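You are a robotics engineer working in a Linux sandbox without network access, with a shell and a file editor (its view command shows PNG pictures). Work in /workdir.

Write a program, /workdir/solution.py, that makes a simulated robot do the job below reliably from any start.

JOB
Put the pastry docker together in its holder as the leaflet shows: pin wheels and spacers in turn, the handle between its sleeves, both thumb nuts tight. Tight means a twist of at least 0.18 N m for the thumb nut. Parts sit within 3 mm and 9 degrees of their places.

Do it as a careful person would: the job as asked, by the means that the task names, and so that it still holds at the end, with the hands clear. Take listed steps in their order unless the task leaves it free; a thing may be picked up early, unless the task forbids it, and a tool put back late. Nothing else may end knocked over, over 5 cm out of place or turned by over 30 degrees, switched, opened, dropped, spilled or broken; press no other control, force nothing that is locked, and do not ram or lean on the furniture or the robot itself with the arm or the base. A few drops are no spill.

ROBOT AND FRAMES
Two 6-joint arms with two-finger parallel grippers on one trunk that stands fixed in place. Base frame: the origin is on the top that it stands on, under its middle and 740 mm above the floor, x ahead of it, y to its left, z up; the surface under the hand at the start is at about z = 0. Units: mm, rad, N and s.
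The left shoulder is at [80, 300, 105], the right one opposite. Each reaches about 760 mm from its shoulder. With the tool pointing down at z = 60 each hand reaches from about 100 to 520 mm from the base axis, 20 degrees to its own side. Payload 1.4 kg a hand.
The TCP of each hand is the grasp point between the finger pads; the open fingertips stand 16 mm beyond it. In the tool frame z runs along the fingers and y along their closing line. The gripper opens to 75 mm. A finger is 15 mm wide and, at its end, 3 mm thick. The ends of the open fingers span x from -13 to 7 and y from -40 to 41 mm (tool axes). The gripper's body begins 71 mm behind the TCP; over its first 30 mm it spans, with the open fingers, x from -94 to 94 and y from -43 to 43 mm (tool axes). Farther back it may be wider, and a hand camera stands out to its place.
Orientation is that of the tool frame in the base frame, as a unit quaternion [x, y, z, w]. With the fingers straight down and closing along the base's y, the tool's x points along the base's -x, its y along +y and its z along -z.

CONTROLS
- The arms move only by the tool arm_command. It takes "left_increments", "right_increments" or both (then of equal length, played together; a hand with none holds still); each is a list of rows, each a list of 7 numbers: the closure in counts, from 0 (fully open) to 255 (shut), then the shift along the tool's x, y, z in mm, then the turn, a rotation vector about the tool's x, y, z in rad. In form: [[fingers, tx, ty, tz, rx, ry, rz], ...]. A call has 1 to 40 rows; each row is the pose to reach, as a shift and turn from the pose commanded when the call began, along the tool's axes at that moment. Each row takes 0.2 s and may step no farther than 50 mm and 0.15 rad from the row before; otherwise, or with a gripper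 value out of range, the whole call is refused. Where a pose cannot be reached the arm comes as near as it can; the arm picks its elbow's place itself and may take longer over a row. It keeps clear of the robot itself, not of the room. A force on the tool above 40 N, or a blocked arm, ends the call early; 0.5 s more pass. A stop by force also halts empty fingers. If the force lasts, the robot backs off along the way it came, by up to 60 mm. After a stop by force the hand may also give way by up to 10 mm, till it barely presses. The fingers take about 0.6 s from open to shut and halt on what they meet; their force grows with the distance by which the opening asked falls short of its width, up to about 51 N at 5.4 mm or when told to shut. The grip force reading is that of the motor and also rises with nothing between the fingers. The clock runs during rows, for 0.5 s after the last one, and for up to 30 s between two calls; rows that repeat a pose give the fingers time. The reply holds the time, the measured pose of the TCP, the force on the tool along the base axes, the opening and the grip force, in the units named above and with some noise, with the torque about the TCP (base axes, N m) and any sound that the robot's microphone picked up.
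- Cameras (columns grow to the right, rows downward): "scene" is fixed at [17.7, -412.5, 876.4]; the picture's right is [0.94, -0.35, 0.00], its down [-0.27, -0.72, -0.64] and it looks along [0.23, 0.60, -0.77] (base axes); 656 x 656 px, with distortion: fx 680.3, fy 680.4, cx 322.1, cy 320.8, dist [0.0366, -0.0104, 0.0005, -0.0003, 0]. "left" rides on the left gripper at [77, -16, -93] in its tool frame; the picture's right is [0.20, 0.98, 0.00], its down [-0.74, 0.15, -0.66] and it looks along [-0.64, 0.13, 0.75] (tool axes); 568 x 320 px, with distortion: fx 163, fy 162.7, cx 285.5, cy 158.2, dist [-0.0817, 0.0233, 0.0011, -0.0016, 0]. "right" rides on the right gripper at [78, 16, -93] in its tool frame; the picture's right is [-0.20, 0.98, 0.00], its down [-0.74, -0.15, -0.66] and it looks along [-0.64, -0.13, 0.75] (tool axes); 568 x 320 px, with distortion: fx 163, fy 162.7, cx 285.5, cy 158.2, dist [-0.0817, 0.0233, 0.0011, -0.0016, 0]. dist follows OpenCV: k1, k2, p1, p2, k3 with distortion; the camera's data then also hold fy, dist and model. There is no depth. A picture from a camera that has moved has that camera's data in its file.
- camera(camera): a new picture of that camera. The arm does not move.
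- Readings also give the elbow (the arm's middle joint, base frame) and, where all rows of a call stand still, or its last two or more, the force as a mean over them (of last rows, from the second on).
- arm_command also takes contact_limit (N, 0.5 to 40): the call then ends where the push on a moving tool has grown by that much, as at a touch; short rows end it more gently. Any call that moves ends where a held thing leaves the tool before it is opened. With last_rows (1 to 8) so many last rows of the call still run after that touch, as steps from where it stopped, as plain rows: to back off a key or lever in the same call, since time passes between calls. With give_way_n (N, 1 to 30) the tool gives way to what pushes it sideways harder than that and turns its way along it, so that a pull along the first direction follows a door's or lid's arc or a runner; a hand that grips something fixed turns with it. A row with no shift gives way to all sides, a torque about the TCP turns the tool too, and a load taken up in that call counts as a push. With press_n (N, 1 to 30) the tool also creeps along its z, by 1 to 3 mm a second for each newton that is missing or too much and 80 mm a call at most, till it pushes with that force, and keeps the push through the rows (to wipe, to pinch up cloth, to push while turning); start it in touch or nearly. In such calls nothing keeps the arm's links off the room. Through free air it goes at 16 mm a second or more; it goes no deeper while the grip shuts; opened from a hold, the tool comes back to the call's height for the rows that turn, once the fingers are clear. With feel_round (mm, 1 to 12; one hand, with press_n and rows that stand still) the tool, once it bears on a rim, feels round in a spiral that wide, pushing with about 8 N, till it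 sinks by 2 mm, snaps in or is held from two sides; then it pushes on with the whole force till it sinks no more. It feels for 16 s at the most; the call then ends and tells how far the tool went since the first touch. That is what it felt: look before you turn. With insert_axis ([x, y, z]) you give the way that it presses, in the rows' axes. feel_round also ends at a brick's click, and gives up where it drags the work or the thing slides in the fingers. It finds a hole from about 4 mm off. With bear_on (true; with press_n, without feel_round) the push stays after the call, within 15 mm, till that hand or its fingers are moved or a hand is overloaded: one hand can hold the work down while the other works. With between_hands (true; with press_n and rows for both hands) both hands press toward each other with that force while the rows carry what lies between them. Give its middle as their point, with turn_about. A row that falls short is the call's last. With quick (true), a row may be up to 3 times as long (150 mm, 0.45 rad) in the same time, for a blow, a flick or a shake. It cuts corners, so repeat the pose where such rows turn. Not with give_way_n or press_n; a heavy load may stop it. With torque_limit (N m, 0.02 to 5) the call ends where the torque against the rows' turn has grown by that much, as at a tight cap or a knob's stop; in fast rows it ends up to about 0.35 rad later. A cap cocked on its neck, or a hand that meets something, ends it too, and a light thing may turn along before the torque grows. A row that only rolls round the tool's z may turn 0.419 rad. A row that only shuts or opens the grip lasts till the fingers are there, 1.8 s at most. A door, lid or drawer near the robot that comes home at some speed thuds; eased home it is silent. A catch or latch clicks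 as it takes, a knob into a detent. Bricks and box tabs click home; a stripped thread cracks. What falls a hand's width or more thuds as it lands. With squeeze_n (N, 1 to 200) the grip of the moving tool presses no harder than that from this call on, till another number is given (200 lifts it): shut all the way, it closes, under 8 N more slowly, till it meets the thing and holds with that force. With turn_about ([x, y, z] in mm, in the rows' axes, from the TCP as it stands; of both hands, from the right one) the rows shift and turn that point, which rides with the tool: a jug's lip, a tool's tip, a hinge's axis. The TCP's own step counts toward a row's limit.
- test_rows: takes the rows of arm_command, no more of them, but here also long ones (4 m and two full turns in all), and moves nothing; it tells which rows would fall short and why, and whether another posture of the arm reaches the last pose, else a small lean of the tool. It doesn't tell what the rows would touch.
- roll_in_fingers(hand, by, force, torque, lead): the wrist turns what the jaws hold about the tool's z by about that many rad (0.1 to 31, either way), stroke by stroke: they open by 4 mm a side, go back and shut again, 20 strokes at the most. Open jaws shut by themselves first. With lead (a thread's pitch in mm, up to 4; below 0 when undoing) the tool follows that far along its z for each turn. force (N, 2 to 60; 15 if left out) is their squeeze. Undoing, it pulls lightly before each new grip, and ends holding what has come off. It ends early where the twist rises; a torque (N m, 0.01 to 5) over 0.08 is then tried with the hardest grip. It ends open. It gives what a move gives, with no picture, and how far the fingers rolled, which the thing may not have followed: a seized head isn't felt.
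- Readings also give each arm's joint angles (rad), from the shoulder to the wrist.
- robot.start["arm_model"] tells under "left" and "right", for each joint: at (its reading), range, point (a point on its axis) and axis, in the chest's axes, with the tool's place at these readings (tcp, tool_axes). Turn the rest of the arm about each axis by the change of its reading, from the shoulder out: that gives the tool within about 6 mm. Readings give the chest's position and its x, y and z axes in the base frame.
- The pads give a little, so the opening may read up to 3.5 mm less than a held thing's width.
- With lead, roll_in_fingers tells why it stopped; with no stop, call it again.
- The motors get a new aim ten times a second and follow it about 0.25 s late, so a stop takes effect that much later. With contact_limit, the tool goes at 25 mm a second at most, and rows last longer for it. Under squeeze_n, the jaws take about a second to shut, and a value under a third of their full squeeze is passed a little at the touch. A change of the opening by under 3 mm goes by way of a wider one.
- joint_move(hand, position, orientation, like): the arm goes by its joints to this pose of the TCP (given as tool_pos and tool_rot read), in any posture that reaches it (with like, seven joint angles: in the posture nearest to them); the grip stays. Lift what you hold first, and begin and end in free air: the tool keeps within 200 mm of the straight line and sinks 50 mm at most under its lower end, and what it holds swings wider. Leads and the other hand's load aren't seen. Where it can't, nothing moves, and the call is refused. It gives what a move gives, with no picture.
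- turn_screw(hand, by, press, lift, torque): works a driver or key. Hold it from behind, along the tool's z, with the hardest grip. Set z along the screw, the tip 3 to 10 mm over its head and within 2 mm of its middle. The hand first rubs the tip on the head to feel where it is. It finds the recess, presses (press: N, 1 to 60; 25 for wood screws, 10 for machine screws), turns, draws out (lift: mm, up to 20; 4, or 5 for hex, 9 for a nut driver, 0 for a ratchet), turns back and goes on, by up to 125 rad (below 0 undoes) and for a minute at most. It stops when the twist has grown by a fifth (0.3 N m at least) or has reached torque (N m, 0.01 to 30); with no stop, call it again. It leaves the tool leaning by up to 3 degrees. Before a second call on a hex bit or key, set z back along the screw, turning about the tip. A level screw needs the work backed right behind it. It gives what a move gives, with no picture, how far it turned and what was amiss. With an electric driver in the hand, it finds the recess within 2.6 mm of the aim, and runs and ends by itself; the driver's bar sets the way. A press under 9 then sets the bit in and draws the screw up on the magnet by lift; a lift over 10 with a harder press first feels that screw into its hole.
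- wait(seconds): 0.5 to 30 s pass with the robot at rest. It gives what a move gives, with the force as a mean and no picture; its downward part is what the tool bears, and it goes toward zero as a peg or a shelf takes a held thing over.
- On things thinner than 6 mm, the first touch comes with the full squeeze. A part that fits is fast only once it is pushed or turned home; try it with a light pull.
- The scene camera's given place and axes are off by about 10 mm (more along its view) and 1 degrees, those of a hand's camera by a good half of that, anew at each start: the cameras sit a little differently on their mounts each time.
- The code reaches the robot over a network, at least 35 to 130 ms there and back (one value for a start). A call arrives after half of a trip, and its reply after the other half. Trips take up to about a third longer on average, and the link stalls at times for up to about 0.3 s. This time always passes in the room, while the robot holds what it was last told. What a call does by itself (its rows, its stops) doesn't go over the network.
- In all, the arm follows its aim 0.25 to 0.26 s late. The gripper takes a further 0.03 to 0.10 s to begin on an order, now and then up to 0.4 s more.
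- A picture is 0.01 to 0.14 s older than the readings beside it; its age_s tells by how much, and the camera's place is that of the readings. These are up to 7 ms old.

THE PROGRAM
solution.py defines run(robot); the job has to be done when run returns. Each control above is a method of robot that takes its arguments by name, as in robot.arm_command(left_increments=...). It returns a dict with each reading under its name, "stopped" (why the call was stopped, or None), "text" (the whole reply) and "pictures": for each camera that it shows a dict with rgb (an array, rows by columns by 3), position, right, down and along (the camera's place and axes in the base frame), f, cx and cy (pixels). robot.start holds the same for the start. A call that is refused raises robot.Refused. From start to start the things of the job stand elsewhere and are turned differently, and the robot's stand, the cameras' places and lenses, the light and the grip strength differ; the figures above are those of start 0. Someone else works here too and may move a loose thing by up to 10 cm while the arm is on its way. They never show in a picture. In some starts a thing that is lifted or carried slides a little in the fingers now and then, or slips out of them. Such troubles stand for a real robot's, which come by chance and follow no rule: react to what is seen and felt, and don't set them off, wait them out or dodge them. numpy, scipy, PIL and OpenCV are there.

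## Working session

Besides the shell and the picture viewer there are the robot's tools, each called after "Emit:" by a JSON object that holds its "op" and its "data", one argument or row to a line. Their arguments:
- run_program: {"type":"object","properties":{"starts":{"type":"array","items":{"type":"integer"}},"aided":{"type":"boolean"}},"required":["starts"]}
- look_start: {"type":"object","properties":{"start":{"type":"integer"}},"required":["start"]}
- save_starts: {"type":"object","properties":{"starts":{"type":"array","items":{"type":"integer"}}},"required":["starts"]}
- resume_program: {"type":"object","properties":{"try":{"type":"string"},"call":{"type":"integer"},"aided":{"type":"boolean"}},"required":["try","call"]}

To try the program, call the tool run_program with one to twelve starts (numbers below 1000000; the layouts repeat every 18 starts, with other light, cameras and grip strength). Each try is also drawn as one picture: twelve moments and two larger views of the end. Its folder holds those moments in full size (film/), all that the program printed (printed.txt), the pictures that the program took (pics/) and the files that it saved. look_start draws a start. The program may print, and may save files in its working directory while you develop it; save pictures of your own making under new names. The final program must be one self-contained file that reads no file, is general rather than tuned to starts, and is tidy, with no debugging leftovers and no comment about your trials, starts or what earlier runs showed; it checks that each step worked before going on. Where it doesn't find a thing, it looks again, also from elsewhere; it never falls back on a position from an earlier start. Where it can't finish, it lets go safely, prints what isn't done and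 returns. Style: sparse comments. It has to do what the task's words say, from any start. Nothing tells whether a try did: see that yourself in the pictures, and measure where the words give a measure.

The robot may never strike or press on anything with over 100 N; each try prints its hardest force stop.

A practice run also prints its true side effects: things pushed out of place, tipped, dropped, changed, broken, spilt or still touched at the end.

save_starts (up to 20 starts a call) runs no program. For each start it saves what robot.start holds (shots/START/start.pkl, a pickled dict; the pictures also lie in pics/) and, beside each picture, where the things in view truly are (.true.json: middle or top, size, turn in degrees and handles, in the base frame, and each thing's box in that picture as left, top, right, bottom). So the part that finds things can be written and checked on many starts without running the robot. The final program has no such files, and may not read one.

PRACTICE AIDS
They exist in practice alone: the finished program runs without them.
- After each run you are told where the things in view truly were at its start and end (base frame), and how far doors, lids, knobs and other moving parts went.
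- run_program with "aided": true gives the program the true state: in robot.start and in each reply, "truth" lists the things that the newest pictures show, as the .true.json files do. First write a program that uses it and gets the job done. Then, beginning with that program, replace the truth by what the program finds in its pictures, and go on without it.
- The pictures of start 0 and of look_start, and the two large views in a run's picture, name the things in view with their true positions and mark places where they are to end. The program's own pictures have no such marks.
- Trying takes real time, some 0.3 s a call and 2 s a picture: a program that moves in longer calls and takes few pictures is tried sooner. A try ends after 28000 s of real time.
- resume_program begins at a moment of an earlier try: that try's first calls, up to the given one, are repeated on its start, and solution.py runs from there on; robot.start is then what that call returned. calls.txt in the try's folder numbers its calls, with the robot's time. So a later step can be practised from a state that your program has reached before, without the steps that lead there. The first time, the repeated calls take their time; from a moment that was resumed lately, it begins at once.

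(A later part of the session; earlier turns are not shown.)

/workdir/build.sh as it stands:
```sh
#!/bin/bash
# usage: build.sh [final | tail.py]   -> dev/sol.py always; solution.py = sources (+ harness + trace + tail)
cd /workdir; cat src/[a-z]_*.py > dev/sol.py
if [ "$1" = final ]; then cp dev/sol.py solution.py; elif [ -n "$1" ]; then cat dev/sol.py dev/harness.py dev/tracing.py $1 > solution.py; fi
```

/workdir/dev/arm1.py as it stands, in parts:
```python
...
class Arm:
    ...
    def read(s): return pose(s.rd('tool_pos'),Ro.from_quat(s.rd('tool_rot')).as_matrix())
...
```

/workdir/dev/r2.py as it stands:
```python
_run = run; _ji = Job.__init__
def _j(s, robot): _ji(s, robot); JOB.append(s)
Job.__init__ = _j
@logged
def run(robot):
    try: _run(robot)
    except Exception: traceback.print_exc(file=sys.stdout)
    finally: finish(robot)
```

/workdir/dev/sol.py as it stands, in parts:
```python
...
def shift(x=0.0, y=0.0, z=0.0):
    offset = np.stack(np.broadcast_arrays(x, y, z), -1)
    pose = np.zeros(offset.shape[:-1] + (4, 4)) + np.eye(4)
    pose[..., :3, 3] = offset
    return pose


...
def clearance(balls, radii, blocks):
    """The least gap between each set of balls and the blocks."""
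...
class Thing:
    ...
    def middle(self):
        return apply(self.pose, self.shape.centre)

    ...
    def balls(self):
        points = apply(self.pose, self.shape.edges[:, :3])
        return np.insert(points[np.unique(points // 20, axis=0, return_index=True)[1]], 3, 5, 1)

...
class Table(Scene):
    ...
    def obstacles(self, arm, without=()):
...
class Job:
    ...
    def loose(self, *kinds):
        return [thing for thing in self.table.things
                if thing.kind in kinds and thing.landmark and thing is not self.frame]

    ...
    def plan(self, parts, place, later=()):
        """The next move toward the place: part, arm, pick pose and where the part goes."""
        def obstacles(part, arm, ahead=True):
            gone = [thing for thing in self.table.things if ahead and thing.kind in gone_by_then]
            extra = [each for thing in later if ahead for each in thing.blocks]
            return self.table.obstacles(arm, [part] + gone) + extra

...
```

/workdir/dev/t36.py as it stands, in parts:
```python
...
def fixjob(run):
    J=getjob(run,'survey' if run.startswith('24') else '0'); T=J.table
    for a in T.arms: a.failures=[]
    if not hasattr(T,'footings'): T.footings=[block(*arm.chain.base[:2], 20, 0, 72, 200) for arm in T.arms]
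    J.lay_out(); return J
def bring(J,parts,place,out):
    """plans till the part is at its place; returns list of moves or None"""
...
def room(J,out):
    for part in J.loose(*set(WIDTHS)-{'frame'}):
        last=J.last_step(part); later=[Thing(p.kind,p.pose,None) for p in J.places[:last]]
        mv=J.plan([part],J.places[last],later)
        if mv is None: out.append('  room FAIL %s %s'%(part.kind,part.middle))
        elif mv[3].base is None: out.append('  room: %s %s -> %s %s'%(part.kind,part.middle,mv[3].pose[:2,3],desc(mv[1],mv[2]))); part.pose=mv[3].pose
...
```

```bash
cd /workdir/dev; cat t36.py; grep -h -B1 "FOUND True" ../runs/0{27,34,36}_start*/trace.txt | grep -c FOUND; for f in ../runs/0{27,34,36}_start*/trace.txt; do grep -A8 "is gone from" $f | grep -m2 "SEARCH\|FOUND" | cut -d' ' -f3- | tr '\n' ' ' | cut -c1-110; done
```

```text
from ck import *
import sol
def desc(arm,tool):
    q=arm.solve(tool); return '%s t%.0f q%s'%(arm.side[0],np.degrees(np.arccos(-tool[2,2])),np.degrees(q).round().astype(int))
def fixjob(run):
    J=getjob(run,'survey' if run.startswith('24') else '0'); T=J.table
    for a in T.arms: a.failures=[]
    if not hasattr(T,'footings'): T.footings=[block(*arm.chain.base[:2], 20, 0, 72, 200) for arm in T.arms]
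    J.lay_out(); return J
def bring(J,parts,place,out):
    """plans till the part is at its place; returns list of moves or None"""
    T=J.table; moves=[]; rests=[a.rest for a in T.arms]
    for k in range(4):
        mv=J.plan(parts,place)
        if mv is None: moves=None; break
        part,arm,tool,stop=mv; parts=[part]
        T.active=arm; hold=inv(part.pose)@tool; B=T.obstacles(arm,[part])
        if part.kind in ROUND: hold=spin(Z,np.arctan2(hold[X,Y],hold[Y,Y]))@hold
        sc,tools,strokes=rate_places(arm,stop,hold[None],B); b=sc[0].argmax(); pk=rate(arm,tool[None],[HOVER,30,0],B,OPENINGS[part.kind])[0]
        moves.append((pk,sc[0,b]))
        out.append('  %-6s %s %s %.0f | %s %.0f st%d %s'%(place.kind,part.middle[:2].round(),desc(arm,tool),pk,desc(arm,tools[0,b]),sc[0,b],strokes[0,b],'' if stop is place else 'RELAY %s %.0f'%(stop.pose[:3,3],np.degrees(heading(stop.pose)))))
        part.pose=stop.pose
        if stop is not place and stop.pose[2,3]>40: arm.rest=arm.solve(tools[0,b])
        if stop is place: part.landmark=False; break
    else: moves=None
    for a,r in zip(T.arms,rests): a.rest=r
    return moves
def room(J,out):
    for part in J.loose(*set(WIDTHS)-{'frame'}):
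        last=J.last_step(part); later=[Thing(p.kind,p.pose,None) for p in J.places[:last]]
        mv=J.plan([part],J.places[last],later)
        if mv is None: out.append('  room FAIL %s %s'%(part.kind,part.middle))
        elif mv[3].base is None: out.append('  room: %s %s -> %s %s'%(part.kind,part.middle,mv[3].pose[:2,3],desc(mv[1],mv[2]))); part.pose=mv[3].pose
if __name__=='__main__':
  V='-v' in sys.argv
  for run in [a for a in sys.argv[1:] if a!='-v']:
    J=fixjob(run); T=J.table; t=time.time(); out=[]; room(J,out); t1=time.time()-t; sc=[]
    for place in J.places:
        o=[]; m=bring(J,J.loose(place.kind),place,o)
        if m is None: o.append('  FAIL '+place.kind)
        if V or m is None or len(m)>1 or min(m[0])<6: out+=o
        if m: sc.append('%.0f/%.0f'%m[-1])
    print(run,'holder',J.places[0].pose[:2,3],'%.0fs %.0fs'%(t1,time.time()-t),' '.join(sc)); print('\n'.join(out))
73
SEARCH sleeve [304.8 180.   24. ] FOUND True sleeve [301.5 182.6  24. ] [ 0. -0.  1.] 0.79 
SEARCH nut [349.9 133.    7. ] FOUND True nut [385.3  88.8   7. ] [-0.  0.  1.] 0.84 
SEARCH nut [ 215. -135.    7.] FOUND True nut [ 227.9 -179.5    7. ] [0. 0. 1.] 0.82 
SEARCH nut [215.  179.9   7. ] FOUND True nut [470.4 -13.5  12.4] [-0. -1. -0.] 0.45 
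SEARCH handle [165.9 -86.6  12.2] FOUND True handle [ 104.9 -154.8   12.2] [0. 0. 1.] 0.90 
SEARCH handle [ 261.1 -136.4   12.3] FOUND True handle [ 223.1 -169.9   12. ] [ 0. -1.  0.] 0.92 
SEARCH spacer [121.8 351.6   6. ] SEARCH spacer [121.7 350.9   6. ] 
SEARCH wheel [360.7 247.    7. ] FOUND True wheel [264.  252.6   7. ] [-0. -0.  1.] 0.92 
SEARCH nut [ 308.6 -289.7    7. ] FOUND True nut [ 230.5 -266.1    7. ] [0. 0. 1.] 0.64 
SEARCH spacer [462.  296.3   6. ] FOUND True spacer [380.8 272.    6. ] [0. 0. 1.] 0.93 
SEARCH spacer [75.8 74.2  6. ] FOUND True spacer [76.3 74.   6. ] [ 0. -0.  1.] 0.58 
SEARCH spacer [359.2 360.4   6. ] FOUND True spacer [313.8 276.4   6. ] [0. 0. 1.] 0.92 
SEARCH spacer [608.9 347.2   6. ] FOUND True spacer [660.2 326.    6. ] [0. 0. 1.] 0.56 
SEARCH spacer [353.9  85.1   6. ] FOUND True spacer [333.2 178.    6. ] [0. 0. 1.] 0.83 
```

```bash
cd /workdir/dev; cat > t50.py <<'E'
"""moved parts: how often is there no way to take them"""
from t36 import *
import pickle
rng=np.random.default_rng(1); n=0; bad=0
for run in open('all.txt').read().split():
    J=fixjob(run); T=J.table; room(J,[])
    for place in J.places:
        if place.kind!='frame':
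            parts=J.loose(place.kind); mv=J.plan(parts,place); part=mv[0] if mv else parts[0]; home=part.pose; L=T.leaflets
            for k in range(2):
                a=rng.uniform(0,6.28); part.pose=shift(*rng.uniform(45,100)*np.array([np.cos(a),np.sin(a)]))@home
                if clearance(part.balls[:,:3],0,T.obstacles(None,[part]))<15: continue
                n+=1; m=J.plan([part],place)
                if m is None:
                    T.leaflets=[[*e[:3],-10,*e[4:]] for e in L]; m2=J.plan([part],place); T.leaflets=L; bad+=m2 is None
                    near=[t.kind for t in T.things if t is not part and clearance(t.corners,0,part.blocks)<50]
                    print(run,place.kind,J.places.index(place),home[:2,3],'->',part.middle[:2],'FAIL' if m2 is None else 'squeeze',near,'(%d/%d)'%(bad,n),flush=True)
            part.pose=home
        bring(J,J.loose(place.kind),place,[])
print('end',bad,n)
E
(nice -n 19 python3 t50.py > t50.txt 2>&1 &) ; cd ..; ./build.sh dev/r2.py
```

```text
(no output)
```

Emit:
{"op": "run_program", "data": {
  "starts": [70,79,72,75,63,64,65,66,73,74,57,58]
}}

```text
start 70: the program ran to its end; ended at 1122 s after 722 calls; force stops 0; side effects: none; picture: runs/038_start70/film.png
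truly, at the start (base frame, mm): docker frame middle [371.0, -255.0, 24.0], turned 151.0 degrees; pin wheel middle [180.0, 102.0, 7.0], turned 100.0 degrees; spacer ring middle [452.0, 334.0, 6.0], turned 8.0 degrees; pin wheel middle [251.0, 206.0, 7.0], turned 133.0 degrees; spacer ring middle [292.0, 361.0, 6.0], turned 34.0 degrees; pin wheel middle [212.0, 397.0, 7.0], turned 122.0 degrees; spacer ring middle [430.0, 157.0, 6.0], turned 39.0 degrees; pin wheel middle [365.0, 378.0, 7.0], turned -170.0 degrees; spacer ring middle [78.0, 73.0, 6.0], turned 156.0 degrees; pin wheel middle [371.0, 243.0, 7.0], turned -148.0 degrees; long sleeve middle [444.0, -16.0, 24.0], turned 84.0 degrees; long sleeve middle [472.0, 27.0, 24.0], turned 103.0 degrees; docker handle middle [234.0, -116.0, 12.0], turned -67.0 degrees; cheek plate middle [352.0, 69.0, 16.0], turned -61.0 degrees; thumb nut middle [335.0, -20.0, 7.0], turned 83.0 degrees; thumb nut middle [325.0, -106.0, 7.0], turned 149.0 degrees
truly, at the end (base frame, mm): docker frame middle [281.0, 70.0, 86.0], turned -91.0 degrees; pin wheel middle [282.0, 98.0, 88.0], turned 97.0 degrees; spacer ring middle [281.0, 98.0, 100.0], turned -38.0 degrees; pin wheel middle [282.0, 98.0, 113.0], turned 66.0 degrees; pin wheel middle [282.0, 98.0, 139.0], turned 20.0 degrees; pin wheel middle [281.0, 98.0, 36.0], turned 126.0 degrees; spacer ring middle [282.0, 98.0, 126.0], turned -116.0 degrees; pin wheel middle [282.0, 98.0, 62.0], turned -146.0 degrees; long sleeve middle [281.0, 42.0, 124.0], turned 86.0 degrees; long sleeve middle [280.0, 42.0, 51.0], turned 95.0 degrees; docker handle middle [280.0, -17.0, 85.0], turned -91.0 degrees; cheek plate middle [281.0, 70.0, 151.0], turned -91.0 degrees; thumb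 nut middle [281.0, 42.0, 161.0], turned 38.0 degrees; thumb nut middle [281.0, 98.0, 161.0], turned 113.0 degrees; cube tin middle [241.0, -400.0, 28.0], turned -93.0 degrees; cube tin middle [341.0, -400.0, 28.0], turned -88.0 degrees
done 16 [722 1122s] cpu 128 heard []
[125 202s] SETBACK the wheel was missed < pick<fetch<advance<mount<work<run<run<run<<modul
[130 208s] SETBACK the wheel is gone from its place < pick<fetch<advance<mount<work<run<ru

start 79: the program ran to its end; ended at 1180 s after 796 calls; force stops 0; side effects: none; picture: runs/038_start79/film.png
truly, at the start (base frame, mm): docker frame middle [398.0, -231.0, 24.0], turned 179.0 degrees; pin wheel middle [192.0, 205.0, 7.0], turned 94.0 degrees; spacer ring middle [127.0, 113.0, 6.0], turned -111.0 degrees; pin wheel middle [248.0, 292.0, 7.0], turned 117.0 degrees; spacer ring middle [462.0, 49.0, 6.0], turned -83.0 degrees; pin wheel middle [294.0, 439.0, 7.0], turned 131.0 degrees; spacer ring middle [505.0, 362.0, 6.0], turned -132.0 degrees; pin wheel middle [417.0, 342.0, 7.0], turned 146.0 degrees; spacer ring middle [613.0, 338.0, 6.0], turned 158.0 degrees; pin wheel middle [290.0, 203.0, 7.0], turned -179.0 degrees; long sleeve middle [404.0, 67.0, 24.0], turned -48.0 degrees; long sleeve middle [465.0, -55.0, 24.0], turned 94.0 degrees; cheek plate middle [379.0, 154.0, 16.0], turned -75.0 degrees; thumb nut middle [426.0, 4.0, 7.0], turned 90.0 degrees; thumb nut middle [338.0, -61.0, 7.0], turned -77.0 degrees; drying board middle [398.0, -238.0, 10.0], turned -91.0 degrees
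truly, at the end (base frame, mm): docker frame middle [281.0, 70.0, 86.0], turned -91.0 degrees; pin wheel middle [282.0, 98.0, 36.0], turned 97.0 degrees; spacer ring middle [282.0, 98.0, 100.0], turned -114.0 degrees; pin wheel middle [282.0, 98.0, 139.0], turned 54.0 degrees; spacer ring middle [281.0, 98.0, 49.0], turned -84.0 degrees; pin wheel middle [282.0, 98.0, 88.0], turned 55.0 degrees; spacer ring middle [282.0, 99.0, 75.0], turned -180.0 degrees; pin wheel middle [282.0, 98.0, 113.0], turned 144.0 degrees; spacer ring middle [282.0, 98.0, 126.0], turned 113.0 degrees; pin wheel middle [282.0, 98.0, 62.0], turned -174.0 degrees; long sleeve middle [281.0, 42.0, 124.0], turned -48.0 degrees; long sleeve middle [280.0, 42.0, 51.0], turned 92.0 degrees; docker handle middle [280.0, -17.0, 85.0], turned -91.0 degrees; cheek plate middle [281.0, 71.0, 151.0], turned -91.0 degrees; thumb nut middle [281.0, 98.0, 161.0], turned 55.0 degrees; thumb nut middle [281.0, 42.0, 161.0], turned -40.0 degrees
done 16 [796 1180s] cpu 129 heard [(358, ' thud')]
[431 625s] SETBACK the arm was held up: stopped in row 1 (left hand): the held thing left 
[634 924s] SETBACK the arm was held up: stopped in row 1 (right hand): the held thing left

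start 72: the program ran to its end; ended at 1247 s after 782 calls; force stops 0; side effects: none; picture: runs/038_start72/film.png
truly, at the start (base frame, mm): docker frame middle [436.0, -133.0, 24.0], turned -166.0 degrees; pin wheel middle [204.0, 301.0, 7.0], turned 81.0 degrees; spacer ring middle [158.0, 79.0, 6.0], turned 11.0 degrees; pin wheel middle [190.0, 418.0, 7.0], turned 96.0 degrees; spacer ring middle [430.0, 74.0, 6.0], turned 5.0 degrees; pin wheel middle [195.0, 501.0, 7.0], turned 175.0 degrees; spacer ring middle [202.0, 221.0, 6.0], turned 117.0 degrees; pin wheel middle [373.0, 453.0, 7.0], turned 157.0 degrees; spacer ring middle [374.0, 379.0, 6.0], turned -115.0 degrees; pin wheel middle [299.0, 344.0, 7.0], turned -176.0 degrees; long sleeve middle [383.0, 162.0, 24.0], turned -84.0 degrees; long sleeve middle [357.0, 104.0, 24.0], turned 107.0 degrees; docker handle middle [163.0, -10.0, 12.0], turned 14.0 degrees; cheek plate middle [366.0, 251.0, 16.0], turned -86.0 degrees; thumb nut middle [440.0, 170.0, 7.0], turned 52.0 degrees; thumb nut middle [295.0, 47.0, 7.0], turned 59.0 degrees
truly, at the end (base frame, mm): docker frame middle [281.0, 170.0, 86.0], turned -91.0 degrees; pin wheel middle [281.0, 198.0, 113.0], turned 22.0 degrees; spacer ring middle [281.0, 198.0, 100.0], turned 7.0 degrees; pin wheel middle [282.0, 198.0, 139.0], turned -12.0 degrees; pin wheel middle [282.0, 198.0, 88.0], turned 95.0 degrees; spacer ring middle [281.0, 198.0, 126.0], turned 121.0 degrees; pin wheel middle [281.0, 198.0, 62.0], turned 85.0 degrees; pin wheel middle [282.0, 198.0, 36.0], turned 142.0 degrees; long sleeve middle [280.0, 142.0, 124.0], turned -92.0 degrees; long sleeve middle [280.0, 143.0, 51.0], turned 92.0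 degrees; docker handle middle [280.0, 83.0, 85.0], turned -91.0 degrees; cheek plate middle [281.0, 171.0, 151.0], turned -91.0 degrees; thumb nut middle [281.0, 198.0, 161.0], turned 89.0 degrees; thumb nut middle [281.0, 142.0, 161.0], turned 11.0 degrees; cube tin middle [241.0, -300.0, 28.0], turned -93.0 degrees; cube tin middle [241.0, -395.0, 28.0], turned -86.0 degrees
done 16 [782 1247s] cpu 146 heard []

start 75: the program ran to its end; ended at 1226 s after 818 calls; force stops 0; side effects: none; picture: runs/038_start75/film.png
truly, at the start (base frame, mm): docker frame middle [439.0, -248.0, 24.0], turned 165.0 degrees; pin wheel middle [196.0, 187.0, 7.0], turned 120.0 degrees; spacer ring middle [448.0, 2.0, 6.0], turned -85.0 degrees; pin wheel middle [264.0, 292.0, 7.0], turned 128.0 degrees; pin wheel middle [290.0, 427.0, 7.0], turned 141.0 degrees; spacer ring middle [337.0, 158.0, 6.0], turned 144.0 degrees; pin wheel middle [369.0, 341.0, 7.0], turned -175.0 degrees; spacer ring middle [396.0, 448.0, 6.0], turned -56.0 degrees; pin wheel middle [369.0, 266.0, 7.0], turned -6.0 degrees; long sleeve middle [386.0, -5.0, 24.0], turned 90.0 degrees; long sleeve middle [490.0, -1.0, 24.0], turned 106.0 degrees; docker handle middle [266.0, -112.0, 12.0], turned -99.0 degrees; cheek plate middle [420.0, 105.0, 16.0], turned -76.0 degrees; thumb nut middle [374.0, -52.0, 7.0], turned 113.0 degrees; thumb nut middle [445.0, -55.0, 7.0], turned 83.0 degrees; drying board middle [437.0, -255.0, 10.0], turned -105.0 degrees
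truly, at the end (base frame, mm): docker frame middle [281.0, 70.0, 86.0], turned -91.0 degrees; pin wheel middle [282.0, 98.0, 36.0], turned 126.0 degrees; pin wheel middle [282.0, 98.0, 88.0], turned 66.0 degrees; pin wheel middle [282.0, 98.0, 62.0], turned 66.0 degrees; pin wheel middle [282.0, 98.0, 113.0], turned 96.0 degrees; pin wheel middle [282.0, 98.0, 139.0], turned -9.0 degrees; long sleeve middle [281.0, 42.0, 51.0], turned 88.0 degrees; long sleeve middle [281.0, 42.0, 124.0], turned 107.0 degrees; docker handle middle [280.0, -17.0, 85.0], turned -91.0 degrees; cheek plate middle [281.0, 70.0, 151.0], turned -91.0 degrees; thumb nut middle [281.0, 42.0, 161.0], turned 73.0 degrees; thumb nut middle [281.0, 98.0, 161.0], turned 98.0 degrees; cube tin middle [241.0, -400.0, 28.0], turned -93.0 degrees; cube tin middle [341.0, -400.0, 28.0], turned -88.0 degrees; cube tin middle [241.0, -495.0, 28.0], turned -86.0 degrees; cube tin middle [341.0, -495.0, 28.0], turned -95.0 degrees
done 16 [818 1226s] cpu 141 heard []
[341 511s] SETBACK there is no room at the spacer < pick<fetch<advance<mount<work<run<run<
[656 970s] SETBACK the nut was missed < pick<fetch<advance<mount<work<run<run<run<<module>
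[661 976s] SETBACK the nut is gone from its place < pick<fetch<advance<mount<work<run<run<

start 63: the program ran to its end; ended at 1290 s after 865 calls; force stops 0; side effects: none; picture: runs/038_start63/film.png
truly, at the start (base frame, mm): docker frame middle [387.0, -327.0, 24.0], turned 176.0 degrees; pin wheel middle [175.0, 9.0, 7.0], turned 96.0 degrees; spacer ring middle [355.0, 31.0, 6.0], turned 149.0 degrees; pin wheel middle [249.0, 106.0, 7.0], turned 131.0 degrees; spacer ring middle [351.0, 348.0, 6.0], turned 99.0 degrees; pin wheel middle [243.0, 256.0, 7.0], turned 143.0 degrees; spacer ring middle [467.0, 228.0, 6.0], turned 177.0 degrees; pin wheel middle [350.0, 250.0, 7.0], turned 140.0 degrees; spacer ring middle [138.0, 126.0, 6.0], turned -134.0 degrees; pin wheel middle [364.0, 139.0, 7.0], turned -143.0 degrees; long sleeve middle [355.0, -53.0, 24.0], turned -15.0 degrees; long sleeve middle [482.0, -121.0, 24.0], turned 62.0 degrees; docker handle middle [175.0, -352.0, 12.0], turned -91.0 degrees; cheek plate middle [428.0, 33.0, 16.0], turned -76.0 degrees; thumb nut middle [342.0, -159.0, 7.0], turned 83.0 degrees; thumb nut middle [243.0, -214.0, 7.0], turned 71.0 degrees
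truly, at the end (base frame, mm): docker frame middle [281.0, -30.0, 86.0], turned -91.0 degrees; pin wheel middle [281.0, -2.0, 139.0], turned 102.0 degrees; pin wheel middle [281.0, -1.0, 113.0], turned 126.0 degrees; pin wheel middle [281.0, -1.0, 88.0], turned 101.0 degrees; pin wheel middle [281.0, -2.0, 62.0], turned 96.0 degrees; pin wheel middle [282.0, -2.0, 36.0], turned -145.0 degrees; long sleeve middle [281.0, -58.0, 124.0], turned -23.0 degrees; long sleeve middle [280.0, -58.0, 51.0], turned 92.0 degrees; docker handle middle [280.0, -117.0, 85.0], turned -91.0 degrees; cheek plate middle [281.0, -30.0, 151.0], turned -91.0 degrees; thumb nut middle [281.0, -58.0, 161.0], turned 26.0 degrees; thumb nut middle [281.0, -2.0, 161.0], turned 18.0 degrees; cube tin middle [241.0, -500.0, 28.0], turned -93.0 degrees; cube tin middle [241.0, -595.0, 28.0], turned -86.0 degrees; cube tin middle [341.0, -500.0, 28.0], turned -88.0 degrees; cube tin middle [341.0, -595.0, 28.0], turned -95.0 degrees
done 16 [865 1290s] cpu 149 heard []
[354 533s] SETBACK the spacer is gone from its place < pick<fetch<advance<mount<work<run<r

start 64: the program ran to its end; ended at 1486 s after 978 calls; force stops 0; side effects: none; picture: runs/038_start64/film.png
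truly, at the start (base frame, mm): docker frame middle [458.0, -445.0, 24.0], turned 168.0 degrees; pin wheel middle [250.0, 6.0, 7.0], turned 86.0 degrees; spacer ring middle [500.0, -210.0, 6.0], turned 171.0 degrees; pin wheel middle [192.0, 84.0, 7.0], turned 96.0 degrees; spacer ring middle [197.0, -122.0, 6.0], turned 49.0 degrees; pin wheel middle [300.0, 229.0, 7.0], turned 146.0 degrees; spacer ring middle [419.0, 225.0, 6.0], turned 68.0 degrees; pin wheel middle [474.0, 82.0, 7.0], turned 167.0 degrees; spacer ring middle [462.0, 0.0, 6.0], turned -108.0 degrees; pin wheel middle [386.0, 50.0, 7.0], turned -178.0 degrees; long sleeve middle [296.0, -241.0, 24.0], turned 93.0 degrees; long sleeve middle [428.0, -267.0, 24.0], turned 71.0 degrees; docker handle middle [209.0, -391.0, 12.0], turned -151.0 degrees; cheek plate middle [417.0, -83.0, 16.0], turned -125.0 degrees; thumb nut middle [306.0, -295.0, 7.0], turned -59.0 degrees; thumb nut middle [429.0, -218.0, 7.0], turned 101.0 degrees
truly, at the end (base frame, mm): docker frame middle [281.0, -130.0, 86.0], turned -91.0 degrees; pin wheel middle [282.0, -102.0, 113.0], turned 81.0 degrees; pin wheel middle [282.0, -103.0, 62.0], turned 95.0 degrees; spacer ring middle [282.0, -102.0, 126.0], turned 46.0 degrees; pin wheel middle [282.0, -102.0, 36.0], turned 157.0 degrees; pin wheel middle [282.0, -102.0, 139.0], turned 168.0 degrees; pin wheel middle [282.0, -102.0, 88.0], turned -172.0 degrees; long sleeve middle [281.0, -158.0, 124.0], turned 132.0 degrees; long sleeve middle [281.0, -158.0, 51.0], turned 74.0 degrees; docker handle middle [279.0, -217.0, 85.0], turned -91.0 degrees; cheek plate middle [281.0, -130.0, 151.0], turned -91.0 degrees; thumb nut middle [281.0, -158.0, 161.0], turned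 -144.0 degrees; thumb nut middle [281.0, -102.0, 161.0], turned 83.0 degrees; cube tin middle [241.0, -600.0, 28.0], turned -93.0 degrees; cube tin middle [341.0, -600.0, 28.0], turned -88.0 degrees; cube tin middle [241.0, -695.0, 28.0], turned -86.0 degrees
done 16 [978 1486s] cpu 166 heard []
[191 334s] SETBACK the wheel is gone from its place < pick<fetch<advance<mount<work<run<ru
[209 362s] SETBACK the hand was held up: stopped in row 4 (left hand): the held thing left

start 65: the program ran to its end; ended at 1269 s after 830 calls; force stops 0; side effects: none; picture: runs/038_start65/film.png
truly, at the start (base frame, mm): docker frame middle [427.0, -134.0, 24.0], turned 165.0 degrees; pin wheel middle [233.0, 311.0, 7.0], turned 83.0 degrees; spacer ring middle [148.0, 118.0, 6.0], turned 76.0 degrees; pin wheel middle [211.0, 401.0, 7.0], turned 118.0 degrees; spacer ring middle [206.0, 202.0, 6.0], turned 29.0 degrees; pin wheel middle [204.0, 507.0, 7.0], turned 172.0 degrees; spacer ring middle [394.0, 539.0, 6.0], turned 120.0 degrees; pin wheel middle [452.0, 447.0, 7.0], turned -156.0 degrees; spacer ring middle [369.0, 293.0, 6.0], turned -159.0 degrees; pin wheel middle [353.0, 399.0, 7.0], turned -173.0 degrees; long sleeve middle [385.0, 100.0, 24.0], turned 90.0 degrees; long sleeve middle [385.0, 151.0, 24.0], turned 121.0 degrees; docker handle middle [161.0, -88.0, 12.0], turned 137.0 degrees; cheek plate middle [468.0, 205.0, 16.0], turned -87.0 degrees; thumb nut middle [338.0, 84.0, 7.0], turned 21.0 degrees; thumb nut middle [273.0, 47.0, 7.0], turned 81.0 degrees
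truly, at the end (base frame, mm): docker frame middle [281.0, 170.0, 86.0], turned -91.0 degrees; pin wheel middle [282.0, 198.0, 113.0], turned 28.0 degrees; pin wheel middle [282.0, 198.0, 139.0], turned 24.0 degrees; pin wheel middle [282.0, 198.0, 88.0], turned 82.0 degrees; pin wheel middle [282.0, 199.0, 36.0], turned -157.0 degrees; pin wheel middle [282.0, 198.0, 62.0], turned 175.0 degrees; long sleeve middle [280.0, 142.0, 124.0], turned 143.0 degrees; long sleeve middle [280.0, 143.0, 51.0], turned 119.0 degrees; docker handle middle [280.0, 83.0, 85.0], turned -91.0 degrees; cheek plate middle [281.0, 170.0, 151.0], turned -91.0 degrees; thumb nut middle [281.0, 142.0, 161.0], turned -37.0 degrees; thumb nut middle [281.0, 198.0, 161.0], turned 58.0 degrees; cube tin middle [241.0, -300.0, 28.0], turned -93.0 degrees; cube tin middle [241.0, -395.0, 28.0], turned -86.0 degrees; cube tin middle [341.0, -300.0, 28.0], turned -88.0 degrees; cube tin middle [341.0, -395.0, 28.0], turned -95.0 degrees
done 16 [830 1269s] cpu 135 heard [(211, ' thud')]

start 66: the program ran to its end; ended at 1252 s after 803 calls; force stops 0; side effects: none; picture: runs/038_start66/film.png
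truly, at the start (base frame, mm): docker frame middle [437.0, -329.0, 24.0], turned -180.0 degrees; pin wheel middle [263.0, 105.0, 7.0], turned 105.0 degrees; spacer ring middle [152.0, 52.0, 6.0], turned 36.0 degrees; pin wheel middle [263.0, 195.0, 7.0], turned 113.0 degrees; pin wheel middle [183.0, 323.0, 7.0], turned 122.0 degrees; spacer ring middle [122.0, 122.0, 6.0], turned 68.0 degrees; pin wheel middle [378.0, 257.0, 7.0], turned 82.0 degrees; spacer ring middle [452.0, 134.0, 6.0], turned 170.0 degrees; pin wheel middle [361.0, 157.0, 7.0], turned -180.0 degrees; long sleeve middle [379.0, -50.0, 24.0], turned 80.0 degrees; long sleeve middle [460.0, -166.0, 24.0], turned 17.0 degrees; docker handle middle [281.0, -251.0, 12.0], turned 95.0 degrees; cheek plate middle [372.0, 32.0, 16.0], turned -110.0 degrees; thumb nut middle [450.0, -94.0, 7.0], turned 72.0 degrees; thumb nut middle [328.0, -75.0, 7.0], turned 128.0 degrees; drying board middle [437.0, -336.0, 10.0], turned -90.0 degrees
truly, at the end (base frame, mm): docker frame middle [281.0, -30.0, 86.0], turned -91.0 degrees; pin wheel middle [282.0, -2.0, 36.0], turned 96.0 degrees; spacer ring middle [282.0, -2.0, 49.0], turned 38.0 degrees; pin wheel middle [282.0, -2.0, 62.0], turned 112.0 degrees; spacer ring middle [282.0, -2.0, 126.0], turned -73.0 degrees; pin wheel middle [282.0, -2.0, 139.0], turned 26.0 degrees; spacer ring middle [282.0, -2.0, 100.0], turned 66.0 degrees; pin wheel middle [282.0, -2.0, 113.0], turned 20.0 degrees; spacer ring middle [282.0, -2.0, 75.0], turned 170.0 degrees; pin wheel middle [282.0, -2.0, 88.0], turned -174.0 degrees; long sleeve middle [280.0, -57.0, 51.0], turned 87.0 degrees; long sleeve middle [280.0, -58.0, 124.0], turned 15.0 degrees; docker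 handle middle [280.0, -117.0, 85.0], turned -91.0 degrees; cheek plate middle [281.0, -30.0, 151.0], turned -91.0 degrees; thumb nut middle [281.0, -2.0, 161.0], turned 39.0 degrees; thumb nut middle [281.0, -58.0, 161.0], turned 172.0 degrees
done 16 [803 1252s] cpu 131 heard []

start 73: the program ran to its end; ended at 1425 s after 969 calls; force stops 0; side effects: none; picture: runs/038_start73/film.png
truly, at the start (base frame, mm): docker frame middle [328.0, -9.0, 24.0], turned -161.0 degrees; pin wheel middle [170.0, 414.0, 7.0], turned 74.0 degrees; spacer ring middle [149.0, 240.0, 6.0], turned 79.0 degrees; pin wheel middle [116.0, 559.0, 7.0], turned 140.0 degrees; spacer ring middle [391.0, 267.0, 6.0], turned 27.0 degrees; pin wheel middle [219.0, 640.0, 7.0], turned 109.0 degrees; spacer ring middle [248.0, 437.0, 6.0], turned -106.0 degrees; pin wheel middle [209.0, 558.0, 7.0], turned -179.0 degrees; spacer ring middle [369.0, 475.0, 6.0], turned -102.0 degrees; pin wheel middle [346.0, 555.0, 7.0], turned 82.0 degrees; long sleeve middle [259.0, 163.0, 24.0], turned 127.0 degrees; long sleeve middle [436.0, 216.0, 24.0], turned -137.0 degrees; docker handle middle [119.0, 45.0, 12.0], turned -59.0 degrees; cheek plate middle [324.0, 399.0, 16.0], turned -77.0 degrees; thumb nut middle [289.0, 298.0, 7.0], turned 69.0 degrees; thumb nut middle [378.0, 208.0, 7.0], turned 64.0 degrees
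truly, at the end (base frame, mm): docker frame middle [231.0, 320.0, 86.0], turned -91.0 degrees; pin wheel middle [231.0, 347.0, 139.0], turned -23.0 degrees; spacer ring middle [231.0, 347.0, 126.0], turned 78.0 degrees; pin wheel middle [231.0, 347.0, 113.0], turned 44.0 degrees; pin wheel middle [231.0, 347.0, 62.0], turned 60.0 degrees; spacer ring middle [231.0, 347.0, 100.0], turned -113.0 degrees; pin wheel middle [231.0, 347.0, 36.0], turned 124.0 degrees; pin wheel middle [231.0, 347.0, 88.0], turned 71.0 degrees; long sleeve middle [231.0, 292.0, 124.0], turned 136.0 degrees; long sleeve middle [230.0, 292.0, 51.0], turned -135.0 degrees; docker handle middle [229.0, 233.0, 85.0], turned -91.0 degrees; cheek plate middle [232.0, 320.0, 151.0], turned -91.0 degrees; thumb nut middle [231.0, 292.0, 161.0], turned -84.0 degrees; thumb nut middle [231.0, 348.0, 161.0], turned 79.0 degrees; tin rack middle [202.0, -500.0, 15.0], turned -90.0 degrees; pistachio dough coil middle [326.0, -465.0, 22.0], turned -60.0 degrees
done 16 [969 1425s] cpu 192 heard []
[153 284s] SETBACK the nut was missed < pick<make_room<prepare<work<run<run<run<<module><_
[381 596s] SETBACK there is no room at the spacer < pick<fetch<advance<mount<work<run<run<
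[386 600s] SETBACK there is no room at the spacer < pick<fetch<advance<mount<work<run<run<
[752 1133s] SETBACK the nut is gone from its place < pick<fetch<advance<mount<work<run<run

start 74: the program ran to its end; ended at 1405 s after 873 calls; force stops 0; side effects: none; picture: runs/038_start74/film.png
truly, at the start (base frame, mm): docker frame middle [354.0, -154.0, 24.0], turned -178.0 degrees; pin wheel middle [156.0, 242.0, 7.0], turned 61.0 degrees; spacer ring middle [313.0, 567.0, 6.0], turned -87.0 degrees; pin wheel middle [250.0, 318.0, 7.0], turned 128.0 degrees; spacer ring middle [121.0, 590.0, 6.0], turned -57.0 degrees; pin wheel middle [262.0, 439.0, 7.0], turned 152.0 degrees; spacer ring middle [166.0, 467.0, 6.0], turned -80.0 degrees; pin wheel middle [344.0, 495.0, 7.0], turned -178.0 degrees; spacer ring middle [454.0, 350.0, 6.0], turned 63.0 degrees; pin wheel middle [390.0, 354.0, 7.0], turned -168.0 degrees; long sleeve middle [342.0, 205.0, 24.0], turned 115.0 degrees; long sleeve middle [446.0, 146.0, 24.0], turned 67.0 degrees; docker handle middle [125.0, 6.0, 12.0], turned 89.0 degrees; cheek plate middle [416.0, 225.0, 16.0], turned -116.0 degrees; thumb nut middle [261.0, 35.0, 7.0], turned 37.0 degrees; thumb nut middle [340.0, 60.0, 7.0], turned 122.0 degrees
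truly, at the end (base frame, mm): docker frame middle [281.0, 170.0, 86.0], turned -91.0 degrees; pin wheel middle [282.0, 198.0, 139.0], turned 66.0 degrees; pin wheel middle [282.0, 198.0, 113.0], turned 67.0 degrees; spacer ring middle [282.0, 198.0, 100.0], turned -173.0 degrees; pin wheel middle [282.0, 198.0, 88.0], turned 97.0 degrees; spacer ring middle [282.0, 198.0, 126.0], turned 172.0 degrees; pin wheel middle [282.0, 198.0, 62.0], turned 127.0 degrees; pin wheel middle [282.0, 199.0, 36.0], turned -173.0 degrees; long sleeve middle [280.0, 142.0, 124.0], turned 44.0 degrees; long sleeve middle [281.0, 142.0, 51.0], turned 70.0 degrees; docker handle middle [280.0, 83.0, 85.0], turned -91.0 degrees; cheek plate middle [281.0, 171.0, 151.0], turned 89.0 degrees; thumb nut middle [281.0, 198.0, 161.0], turned 74.0 degrees; thumb nut middle [281.0, 142.0, 161.0], turned 103.0 degrees; cube tin middle [241.0, -300.0, 28.0], turned -93.0 degrees; cube tin middle [241.0, -395.0, 28.0], turned -86.0 degrees
done 16 [873 1405s] cpu 163 heard []
[422 680s] SETBACK the arm fell short < travel<go<pick<fetch<advance<mount<work<run<run<ru
[424 682s] SETBACK the arm fell short < travel<go<pick<fetch<advance<mount<work<run<run<ru
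[431 695s] SETBACK there is no room at the wheel < pick<fetch<advance<mount<work<run<run<r
[438 709s] SETBACK there is no room at the wheel < pick<fetch<advance<mount<work<run<run<r

start 57: the program ran to its end; ended at 1269 s after 850 calls; force stops 0; side effects: none; picture: runs/038_start57/film.png
truly, at the start (base frame, mm): docker frame middle [439.0, -248.0, 24.0], turned 165.0 degrees; pin wheel middle [196.0, 187.0, 7.0], turned 120.0 degrees; spacer ring middle [448.0, 2.0, 6.0], turned -85.0 degrees; pin wheel middle [264.0, 292.0, 7.0], turned 128.0 degrees; pin wheel middle [290.0, 427.0, 7.0], turned 141.0 degrees; spacer ring middle [337.0, 158.0, 6.0], turned 144.0 degrees; pin wheel middle [369.0, 341.0, 7.0], turned -175.0 degrees; spacer ring middle [396.0, 448.0, 6.0], turned -56.0 degrees; pin wheel middle [369.0, 266.0, 7.0], turned -6.0 degrees; long sleeve middle [386.0, -5.0, 24.0], turned 90.0 degrees; long sleeve middle [490.0, -1.0, 24.0], turned 106.0 degrees; docker handle middle [266.0, -112.0, 12.0], turned -99.0 degrees; cheek plate middle [420.0, 105.0, 16.0], turned -76.0 degrees; thumb nut middle [374.0, -52.0, 7.0], turned 113.0 degrees; thumb nut middle [445.0, -55.0, 7.0], turned 83.0 degrees; drying board middle [437.0, -255.0, 10.0], turned -105.0 degrees
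truly, at the end (base frame, mm): docker frame middle [281.0, 70.0, 86.0], turned -91.0 degrees; pin wheel middle [281.0, 98.0, 36.0], turned 126.0 degrees; spacer ring middle [282.0, 98.0, 100.0], turned -90.0 degrees; pin wheel middle [282.0, 98.0, 88.0], turned 66.0 degrees; spacer ring middle [282.0, 98.0, 126.0], turned -100.0 degrees; pin wheel middle [282.0, 98.0, 62.0], turned 65.0 degrees; pin wheel middle [282.0, 98.0, 113.0], turned 97.0 degrees; pin wheel middle [282.0, 98.0, 139.0], turned -10.0 degrees; long sleeve middle [280.0, 42.0, 51.0], turned 89.0 degrees; long sleeve middle [280.0, 42.0, 124.0], turned 95.0 degrees; docker handle middle [280.0, -17.0, 85.0], turned -91.0 degrees; cheek plate middle [281.0, 70.0, 151.0], turned -90.0 degrees; thumb nut middle [280.0, 42.0, 161.0], turned 162.0 degrees; thumb nut middle [282.0, 98.0, 161.0], turned 98.0 degrees; cube tin middle [241.0, -400.0, 28.0], turned -93.0 degrees; cube tin middle [341.0, -400.0, 28.0], turned -88.0 degrees
done 16 [850 1269s] cpu 127 heard []
[380 552s] SETBACK there is no room at the spacer < pick<fetch<advance<mount<work<run<run<

start 58: the program ran to its end; ended at 1234 s after 811 calls; force stops 0; side effects: none; picture: runs/038_start58/film.png
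truly, at the start (base frame, mm): docker frame middle [449.0, -230.0, 24.0], turned 180.0 degrees; pin wheel middle [211.0, 111.0, 7.0], turned 128.0 degrees; spacer ring middle [463.0, 191.0, 6.0], turned 156.0 degrees; pin wheel middle [160.0, 254.0, 7.0], turned -20.0 degrees; spacer ring middle [378.0, 79.0, 6.0], turned -65.0 degrees; pin wheel middle [189.0, 421.0, 7.0], turned 137.0 degrees; spacer ring middle [330.0, 463.0, 6.0], turned -124.0 degrees; pin wheel middle [247.0, 304.0, 7.0], turned 158.0 degrees; spacer ring middle [470.0, 374.0, 6.0], turned -82.0 degrees; pin wheel middle [405.0, 279.0, 7.0], turned 161.0 degrees; long sleeve middle [380.0, 19.0, 24.0], turned 14.0 degrees; long sleeve middle [414.0, -98.0, 24.0], turned 103.0 degrees; docker handle middle [163.0, -154.0, 12.0], turned -17.0 degrees; cheek plate middle [445.0, 88.0, 16.0], turned -73.0 degrees; thumb nut middle [292.0, -46.0, 7.0], turned -142.0 degrees; thumb nut middle [306.0, -164.0, 7.0], turned 103.0 degrees
truly, at the end (base frame, mm): docker frame middle [281.0, 70.0, 86.0], turned -91.0 degrees; pin wheel middle [282.0, 98.0, 113.0], turned 130.0 degrees; spacer ring middle [282.0, 98.0, 49.0], turned 157.0 degrees; pin wheel middle [282.0, 98.0, 139.0], turned 54.0 degrees; spacer ring middle [282.0, 98.0, 126.0], turned -64.0 degrees; pin wheel middle [281.0, 99.0, 62.0], turned 22.0 degrees; pin wheel middle [282.0, 98.0, 88.0], turned 80.0 degrees; spacer ring middle [282.0, 99.0, 75.0], turned -141.0 degrees; pin wheel middle [282.0, 98.0, 36.0], turned 154.0 degrees; long sleeve middle [281.0, 43.0, 51.0], turned 13.0 degrees; long sleeve middle [281.0, 42.0, 124.0], turned 100.0 degrees; docker handle middle [279.0, -17.0, 85.0], turned -91.0 degrees; cheek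 plate middle [281.0, 71.0, 151.0], turned -91.0 degrees; thumb nut middle [281.0, 98.0, 161.0], turned -119.0 degrees; thumb nut middle [281.0, 42.0, 161.0], turned 168.0 degrees; cube tin middle [241.0, -400.0, 28.0], turned -93.0 degrees
done 16 [811 1234s] cpu 132 heard []
[372 575s] SETBACK there is no room at the wheel < pick<fetch<advance<mount<work<run<run<r
```

```bash
cd /workdir; cp -r src src_038 2>/dev/null; cat dev/t50.txt | cut -c1-170; pgrep -f t50.py; for f in runs/038_start*/trace.txt; do echo "$(echo $f | cut -c6-16) plate taps $(awk '/step 13/,/step 14/' $f | grep -c '  approach') | $(grep -B3 screwed $f | grep -o 'T [-0-9.]*\|screwed.*' | tr '\n' ' ') | unseen: $(grep -c 'not seen' $(dirname $f)/printed.txt) minconf $(grep -o 'confirm.*' $f | sort -k3 -n | head -1)"; done
```

```text
27.18 wheel 9 [192.  419.4] -> [129.2 358.1] FAIL [] (1/12)
end 1 354
038_start57 plate taps 2 | T 0.29 T 0.61 T 0.63 screwed 6.19 T 0.42 T 0.51 T 0.71 screwed 6.20  | unseen: 0 minconf confirm nut 0.58
038_start58 plate taps 1 | T 0.42 T 0.52 T 0.53 screwed 6.23 T 0.43 T 0.63 T 0.60 screwed 6.20  | unseen: 0 minconf confirm nut 0.58
038_start63 plate taps 2 | T 0.35 T 0.48 T 0.54 screwed 6.30 T 0.43 T 0.45 T 0.54 screwed 6.18  | unseen: 0 minconf confirm nut 0.50
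038_start64 plate taps 12 | T 0.46 T 0.53 screwed 6.26 T 0.38 T 0.51 T 0.49 screwed 6.24  | unseen: 0 minconf confirm nut 0.53
038_start65 plate taps 1 | T 0.43 T 0.55 T 0.53 screwed 6.23 T 0.36 T 0.59 T 0.51 screwed 6.19  | unseen: 0 minconf confirm nut 0.55
038_start66 plate taps 1 | T 0.39 T 0.46 T 0.57 screwed 6.28 T 0.18 T 0.51 T 0.57 screwed 6.13  | unseen: 0 minconf confirm nut 0.51
038_start70 plate taps 1 | T 0.37 T 0.45 T 0.48 screwed 6.18 T 0.36 T 0.48 T 0.46 screwed 6.13  | unseen: 0 minconf confirm sleeve 0.55
038_start72 plate taps 1 | T 0.41 T 0.48 T 0.66 screwed 6.12 T 0.36 T 0.44 T 0.45 screwed 6.16  | unseen: 0 minconf confirm nut 0.60
038_start73 plate taps 1 | T 0.34 T 0.48 T 0.46 screwed 6.27 T 0.40 T 0.61 T 0.59 screwed 6.33  | unseen: 0 minconf confirm nut 0.51
038_start74 plate taps 1 | T 0.37 T 0.46 T 0.63 screwed 6.22 T 0.31 T 0.45 T 0.47 screwed 6.19  | unseen: 0 minconf confirm nut 0.52
038_start75 plate taps 1 | T 0.18 T 0.44 T 0.48 screwed 6.17 T 0.40 T 0.55 T 0.64 screwed 6.10  | unseen: 0 minconf confirm nut 0.53
038_start79 plate taps 1 | T 0.38 T 0.43 T 0.60 screwed 6.25 T 0.37 T 0.59 T 0.55 screwed 6.18  | unseen: 0 minconf confirm spacer 0.54
```

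```bash
cd /workdir; for r in 79 64 74 73; do echo "== $r"; grep -B2 -A3 "SETBACK" runs/038_start$r/trace.txt | grep -v "  sink\|  approach" | cut -c1-175 | head -34; done
```

```text
== 79
[422 615s]   refind plate True 0.88 [-0. -0.  0.]
[430 623s]   picked w0.0
[431 625s] SETBACK the arm was held up: stopped in row 1 (left hand): the held thing left the tool; the commanded pose is now the measured one < travel<go<line_up<insert<fit_p
[434 628s] SEARCH plate [372.9 161.9  93.6]
[437 634s]   look l[-15, 3, 3, -27, -20, 95] fix [ 0.  -0.1  1.1] n5  frame [-0.4 -0.7  0.1] [-0.1 -0.1  0.6]
[440 637s]   look l[-11, -14, 13, -24, -30, 81] fix [ 0.1 -0.1 -0.4] n5  frame [-0.3 -0.2 -0.1] [ 0.1 -0.   0.7]
--
[623 914s]   refind nut True 0.71 [-0.  0. -0.]
[633 923s]   picked w0.0
[634 924s] SETBACK the arm was held up: stopped in row 1 (right hand): the held thing left the tool; the commanded pose is now the measured one < travel<go<line_up<start_nut<f
[637 927s] SEARCH nut [334.6 -68.2  78.8]
[640 931s]   look r[45, 8, -1, -26, -19, 95] fix [-1.   0.2  1. ] n4  frame [ 0.3  0.1 -0. ] [ 0.   0.  -0.2]
[644 940s]   look r[10, -14, 13, -23, 30, -80] fix [ 1.  -0.4  0. ] n4  frame [0.1 1.7 0. ] [-0.   0.   0.7]
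== 64
[191 334s]   look l[-18, -29, 48, -54, 3, 8] fix [-0.1 -0.8 -0.3] n7 
[191 334s]   refind wheel False 0.08 [0. 0. 0.]
[191 334s] SETBACK the wheel is gone from its place < pick<fetch<advance<mount<work<run<run<run<<module><_run_code<_run_modu
[192 335s] SEARCH wheel [289.5 233.4   7. ]
[195 340s]   look l[0, -17, 21, -18, 0, 70] fix [ 0.7 -0.4 -0.4] n1 
[198 344s]   look l[0, -17, 21, -18, 0, 0] fix [ 0.3 -0.  -0.1] n5 
--
[201 352s]   look l[-21, -12, 37, -60, -2, -2] fix [-0.5  0.4  0.3] n11 
[201 352s]   refind wheel True 0.78 [-0.  0. -0.]
[209 362s] SETBACK the hand was held up: stopped in row 4 (left hand): the held thing left the tool; the commanded pose is now the measured one < slide<pick<fetch<advance<moun
[212 365s] SEARCH wheel [342.2 192.1  80.3]
[215 370s]   look l[-10, -14, 13, -24, -30, 80] fix [0.8 0.3 0.3] n11  frame [0.  0.3 0. ] [-0.   0.  -0.4]
[218 374s]   look l[-15, 3, 4, -27, -20, 95] fix [-0.3 -0.4  0.1] n8 
== 74
[308 523s]   look l[80, -9, 31, -50, 2, 0] fix [ 0.6 -0.3 -0. ] n1 
[308 523s]   refind spacer True 0.76 [ 0. -0. -0.]
[315 530s] SETBACK the spacer was missed < pick<fetch<advance<mount<work<run<run<run<<module><_run_code<_run_modu
[317 533s] pick spacer [109.5 589.3   6. ] left tilt 24
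[320 536s]   look l[80, -8, 31, -50, 1, 0] fix [-1.7  0.5 -0.8] n1 
[320 536s]   refind spacer False 0.08 [0. 0. 0.]
[320 536s] SETBACK the spacer is gone from its place < pick<fetch<advance<mount<work<run<run<run<<module><_run_code<_run_modu
[321 537s] SEARCH spacer [109.5 589.2   6. ]
[324 542s]   look l[85, -9, 10, -21, -25, 90] fix [-0.2  0.8  0.3] n4 
[327 548s]   look l[70, -15, 19, -19, 0, 0] fix [ 0.1  0.1 -0.2] n1 
--
[410 666s]   look l[-37, -45, 50, -21, 10, 35] fix [-0.5 -0.2 -0.2] n9  frame [-0.2 -0.  -0. ] [ 0.  -0.   0.1]
[410 666s]   refind wheel True 0.80 [-0.   0.1 -0. ]
[419 676s] SETBACK the wheel was missed < pick<fetch<advance<mount<work<run<run<run<<module><_run_code<_run_modu
[421 678s] NOTE left hand out of reach, approached as far as the arm can: row 1 (row 1: the arm would meet the robot's body; short by 3.0 mm and 0.0 rad)
[421 678s] pick wheel [144.8 241.8   7. ] left tilt 16
[422 680s] NOTE left hand out of reach, approached as far as the arm can: row 1 (row 1: the arm would meet the robot's body; short by 32.0 mm and 0.017 rad)
[422 680s] SETBACK the arm fell short < travel<go<pick<fetch<advance<mount<work<run<run<run<<module><_run_code
[423 680s] NOTE left hand out of reach, approached as far as the arm can: row 1 (row 1: the arm would meet the robot's body; short by 16.0 mm and 0.0 rad)
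[423 680s] pick wheel [144.8 241.8   7. ] left tilt 6
[424 682s] SETBACK the arm fell short < travel<go<pick<fetch<advance<mount<work<run<run<run<<module><_run_code
[425 683s] pick wheel [144.8 241.8   7. ] right tilt 40
[430 695s]   look r[74, 47, -39, -37, 32, 46] fix [ 0.1  0.2 -0.6] n2 
[430 695s]   refind wheel True 0.57 [-1.2 -2.   0. ]
[431 695s] SETBACK there is no room at the wheel < pick<fetch<advance<mount<work<run<run<run<<module><_run_code<_run_modu
[432 697s] pick wheel [143.6 238.7   7. ] left tilt 24
[437 709s]   look l[-45, -54, 52, -22, 13, 34] fix [ 0.4  1.2 -0.7] n8  frame [-0.1  0.4  0.1] [-0.3  0.  -0.3]
[437 709s]   refind wheel True 0.61 [ 0.1 -0.1 -0. ]
[438 709s] SETBACK there is no room at the wheel < pick<fetch<advance<mount<work<run<run<run<<module><_run_code<_run_modu
[439 711s] pick wheel [144.7 237.1   7. ] left tilt 6
[442 714s]   look l[-30, -34, 46, -20, 5, 36] fix [ 0.1  0.5 -1.3] n7  frame [-0.   0.2  0. ] [-0.  -0.   0.2]
[442 714s]   refind wheel True 0.85 [ 0.1 -0.1  0. ]
== 73
[147 277s]   look l[0, -18, 39, -41, 0, -7] fix [-0.1 -0.1  0.4] n12 
[147 277s]   refind nut True 0.54 [-0.1  0.  -0. ]
[153 284s] SETBACK the nut was missed < pick<make_room<prepare<work<run<run<run<<module><_run_code<_run_module
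[155 286s] === step 0 frame
[155 286s] pick frame [340.1 -18.7  24. ] right tilt 26
[160 300s]   look r[46, 17, 1, -31, 26, 58] fix [-0.8  2.2  1.6] n8 
--
[380 596s]   look l[-31, -39, 49, -19, 10, 30] fix [-0.1 -0.4 -0.4] n7  frame [0.1 0.4 0.1] [-0.1  0.  -0.3]
[380 596s]   refind spacer True 0.83 [-0.1  0.  -0. ]
[381 596s] SETBACK there is no room at the spacer < pick<fetch<advance<mount<work<run<run<run<<module><_run_code<_run_modu
[382 597s] pick spacer [166.4 235.5   6. ] left tilt 24
[385 600s]   look l[-40, -46, 52, -20, 18, 38] fix [ 0.7 -0.4 -1. ] n8  frame [0.4 0.4 0.1] [-0.1 -0.   0.1]
[385 600s]   refind spacer True 0.76 [-0.1 -0.  -0. ]
[386 600s] SETBACK there is no room at the spacer < pick<fetch<advance<mount<work<run<run<run<<module><_run_code<_run_modu
[387 602s] pick spacer [166.2 235.3   6. ] right tilt 32
[392 617s]   look r[80, 42, -31, -44, 1, -6] fix [ 2.4  3.9 -0.5] n10  frame [ 0.3 -0.2 -0.1] [-0.   0.   0.2]
[392 617s]   refind spacer True 0.68 [2.2 4.5 0. ]
--
[752 1133s]   look l[7, 14, 12, -11, -4, 28] fix [-0.4 -0.5 -1.3] n4  frame [ 0.   1.3 -0. ] [ 0.2  0.2 -0.3]
[752 1133s]   refind nut False 0.04 [0. 0. 0.]
[752 1133s] SETBACK the nut is gone from its place < pick<fetch<advance<mount<work<run<run<run<<module><_run_code<_run_modu
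[753 1134s] SEARCH nut [307.2 290.8   7. ]
[756 1138s]   look l[0, -17, 21, -19, 0, 70] fix [-0.9 -0.   0.9] n2 
[759 1142s]   look l[20, -14, 13, -23, -29, 80] fix [-0.4 -0.1 -0.7] n3  frame [ 0.4 -1.1  0. ] [-0.3  0.1 -0.5]
```

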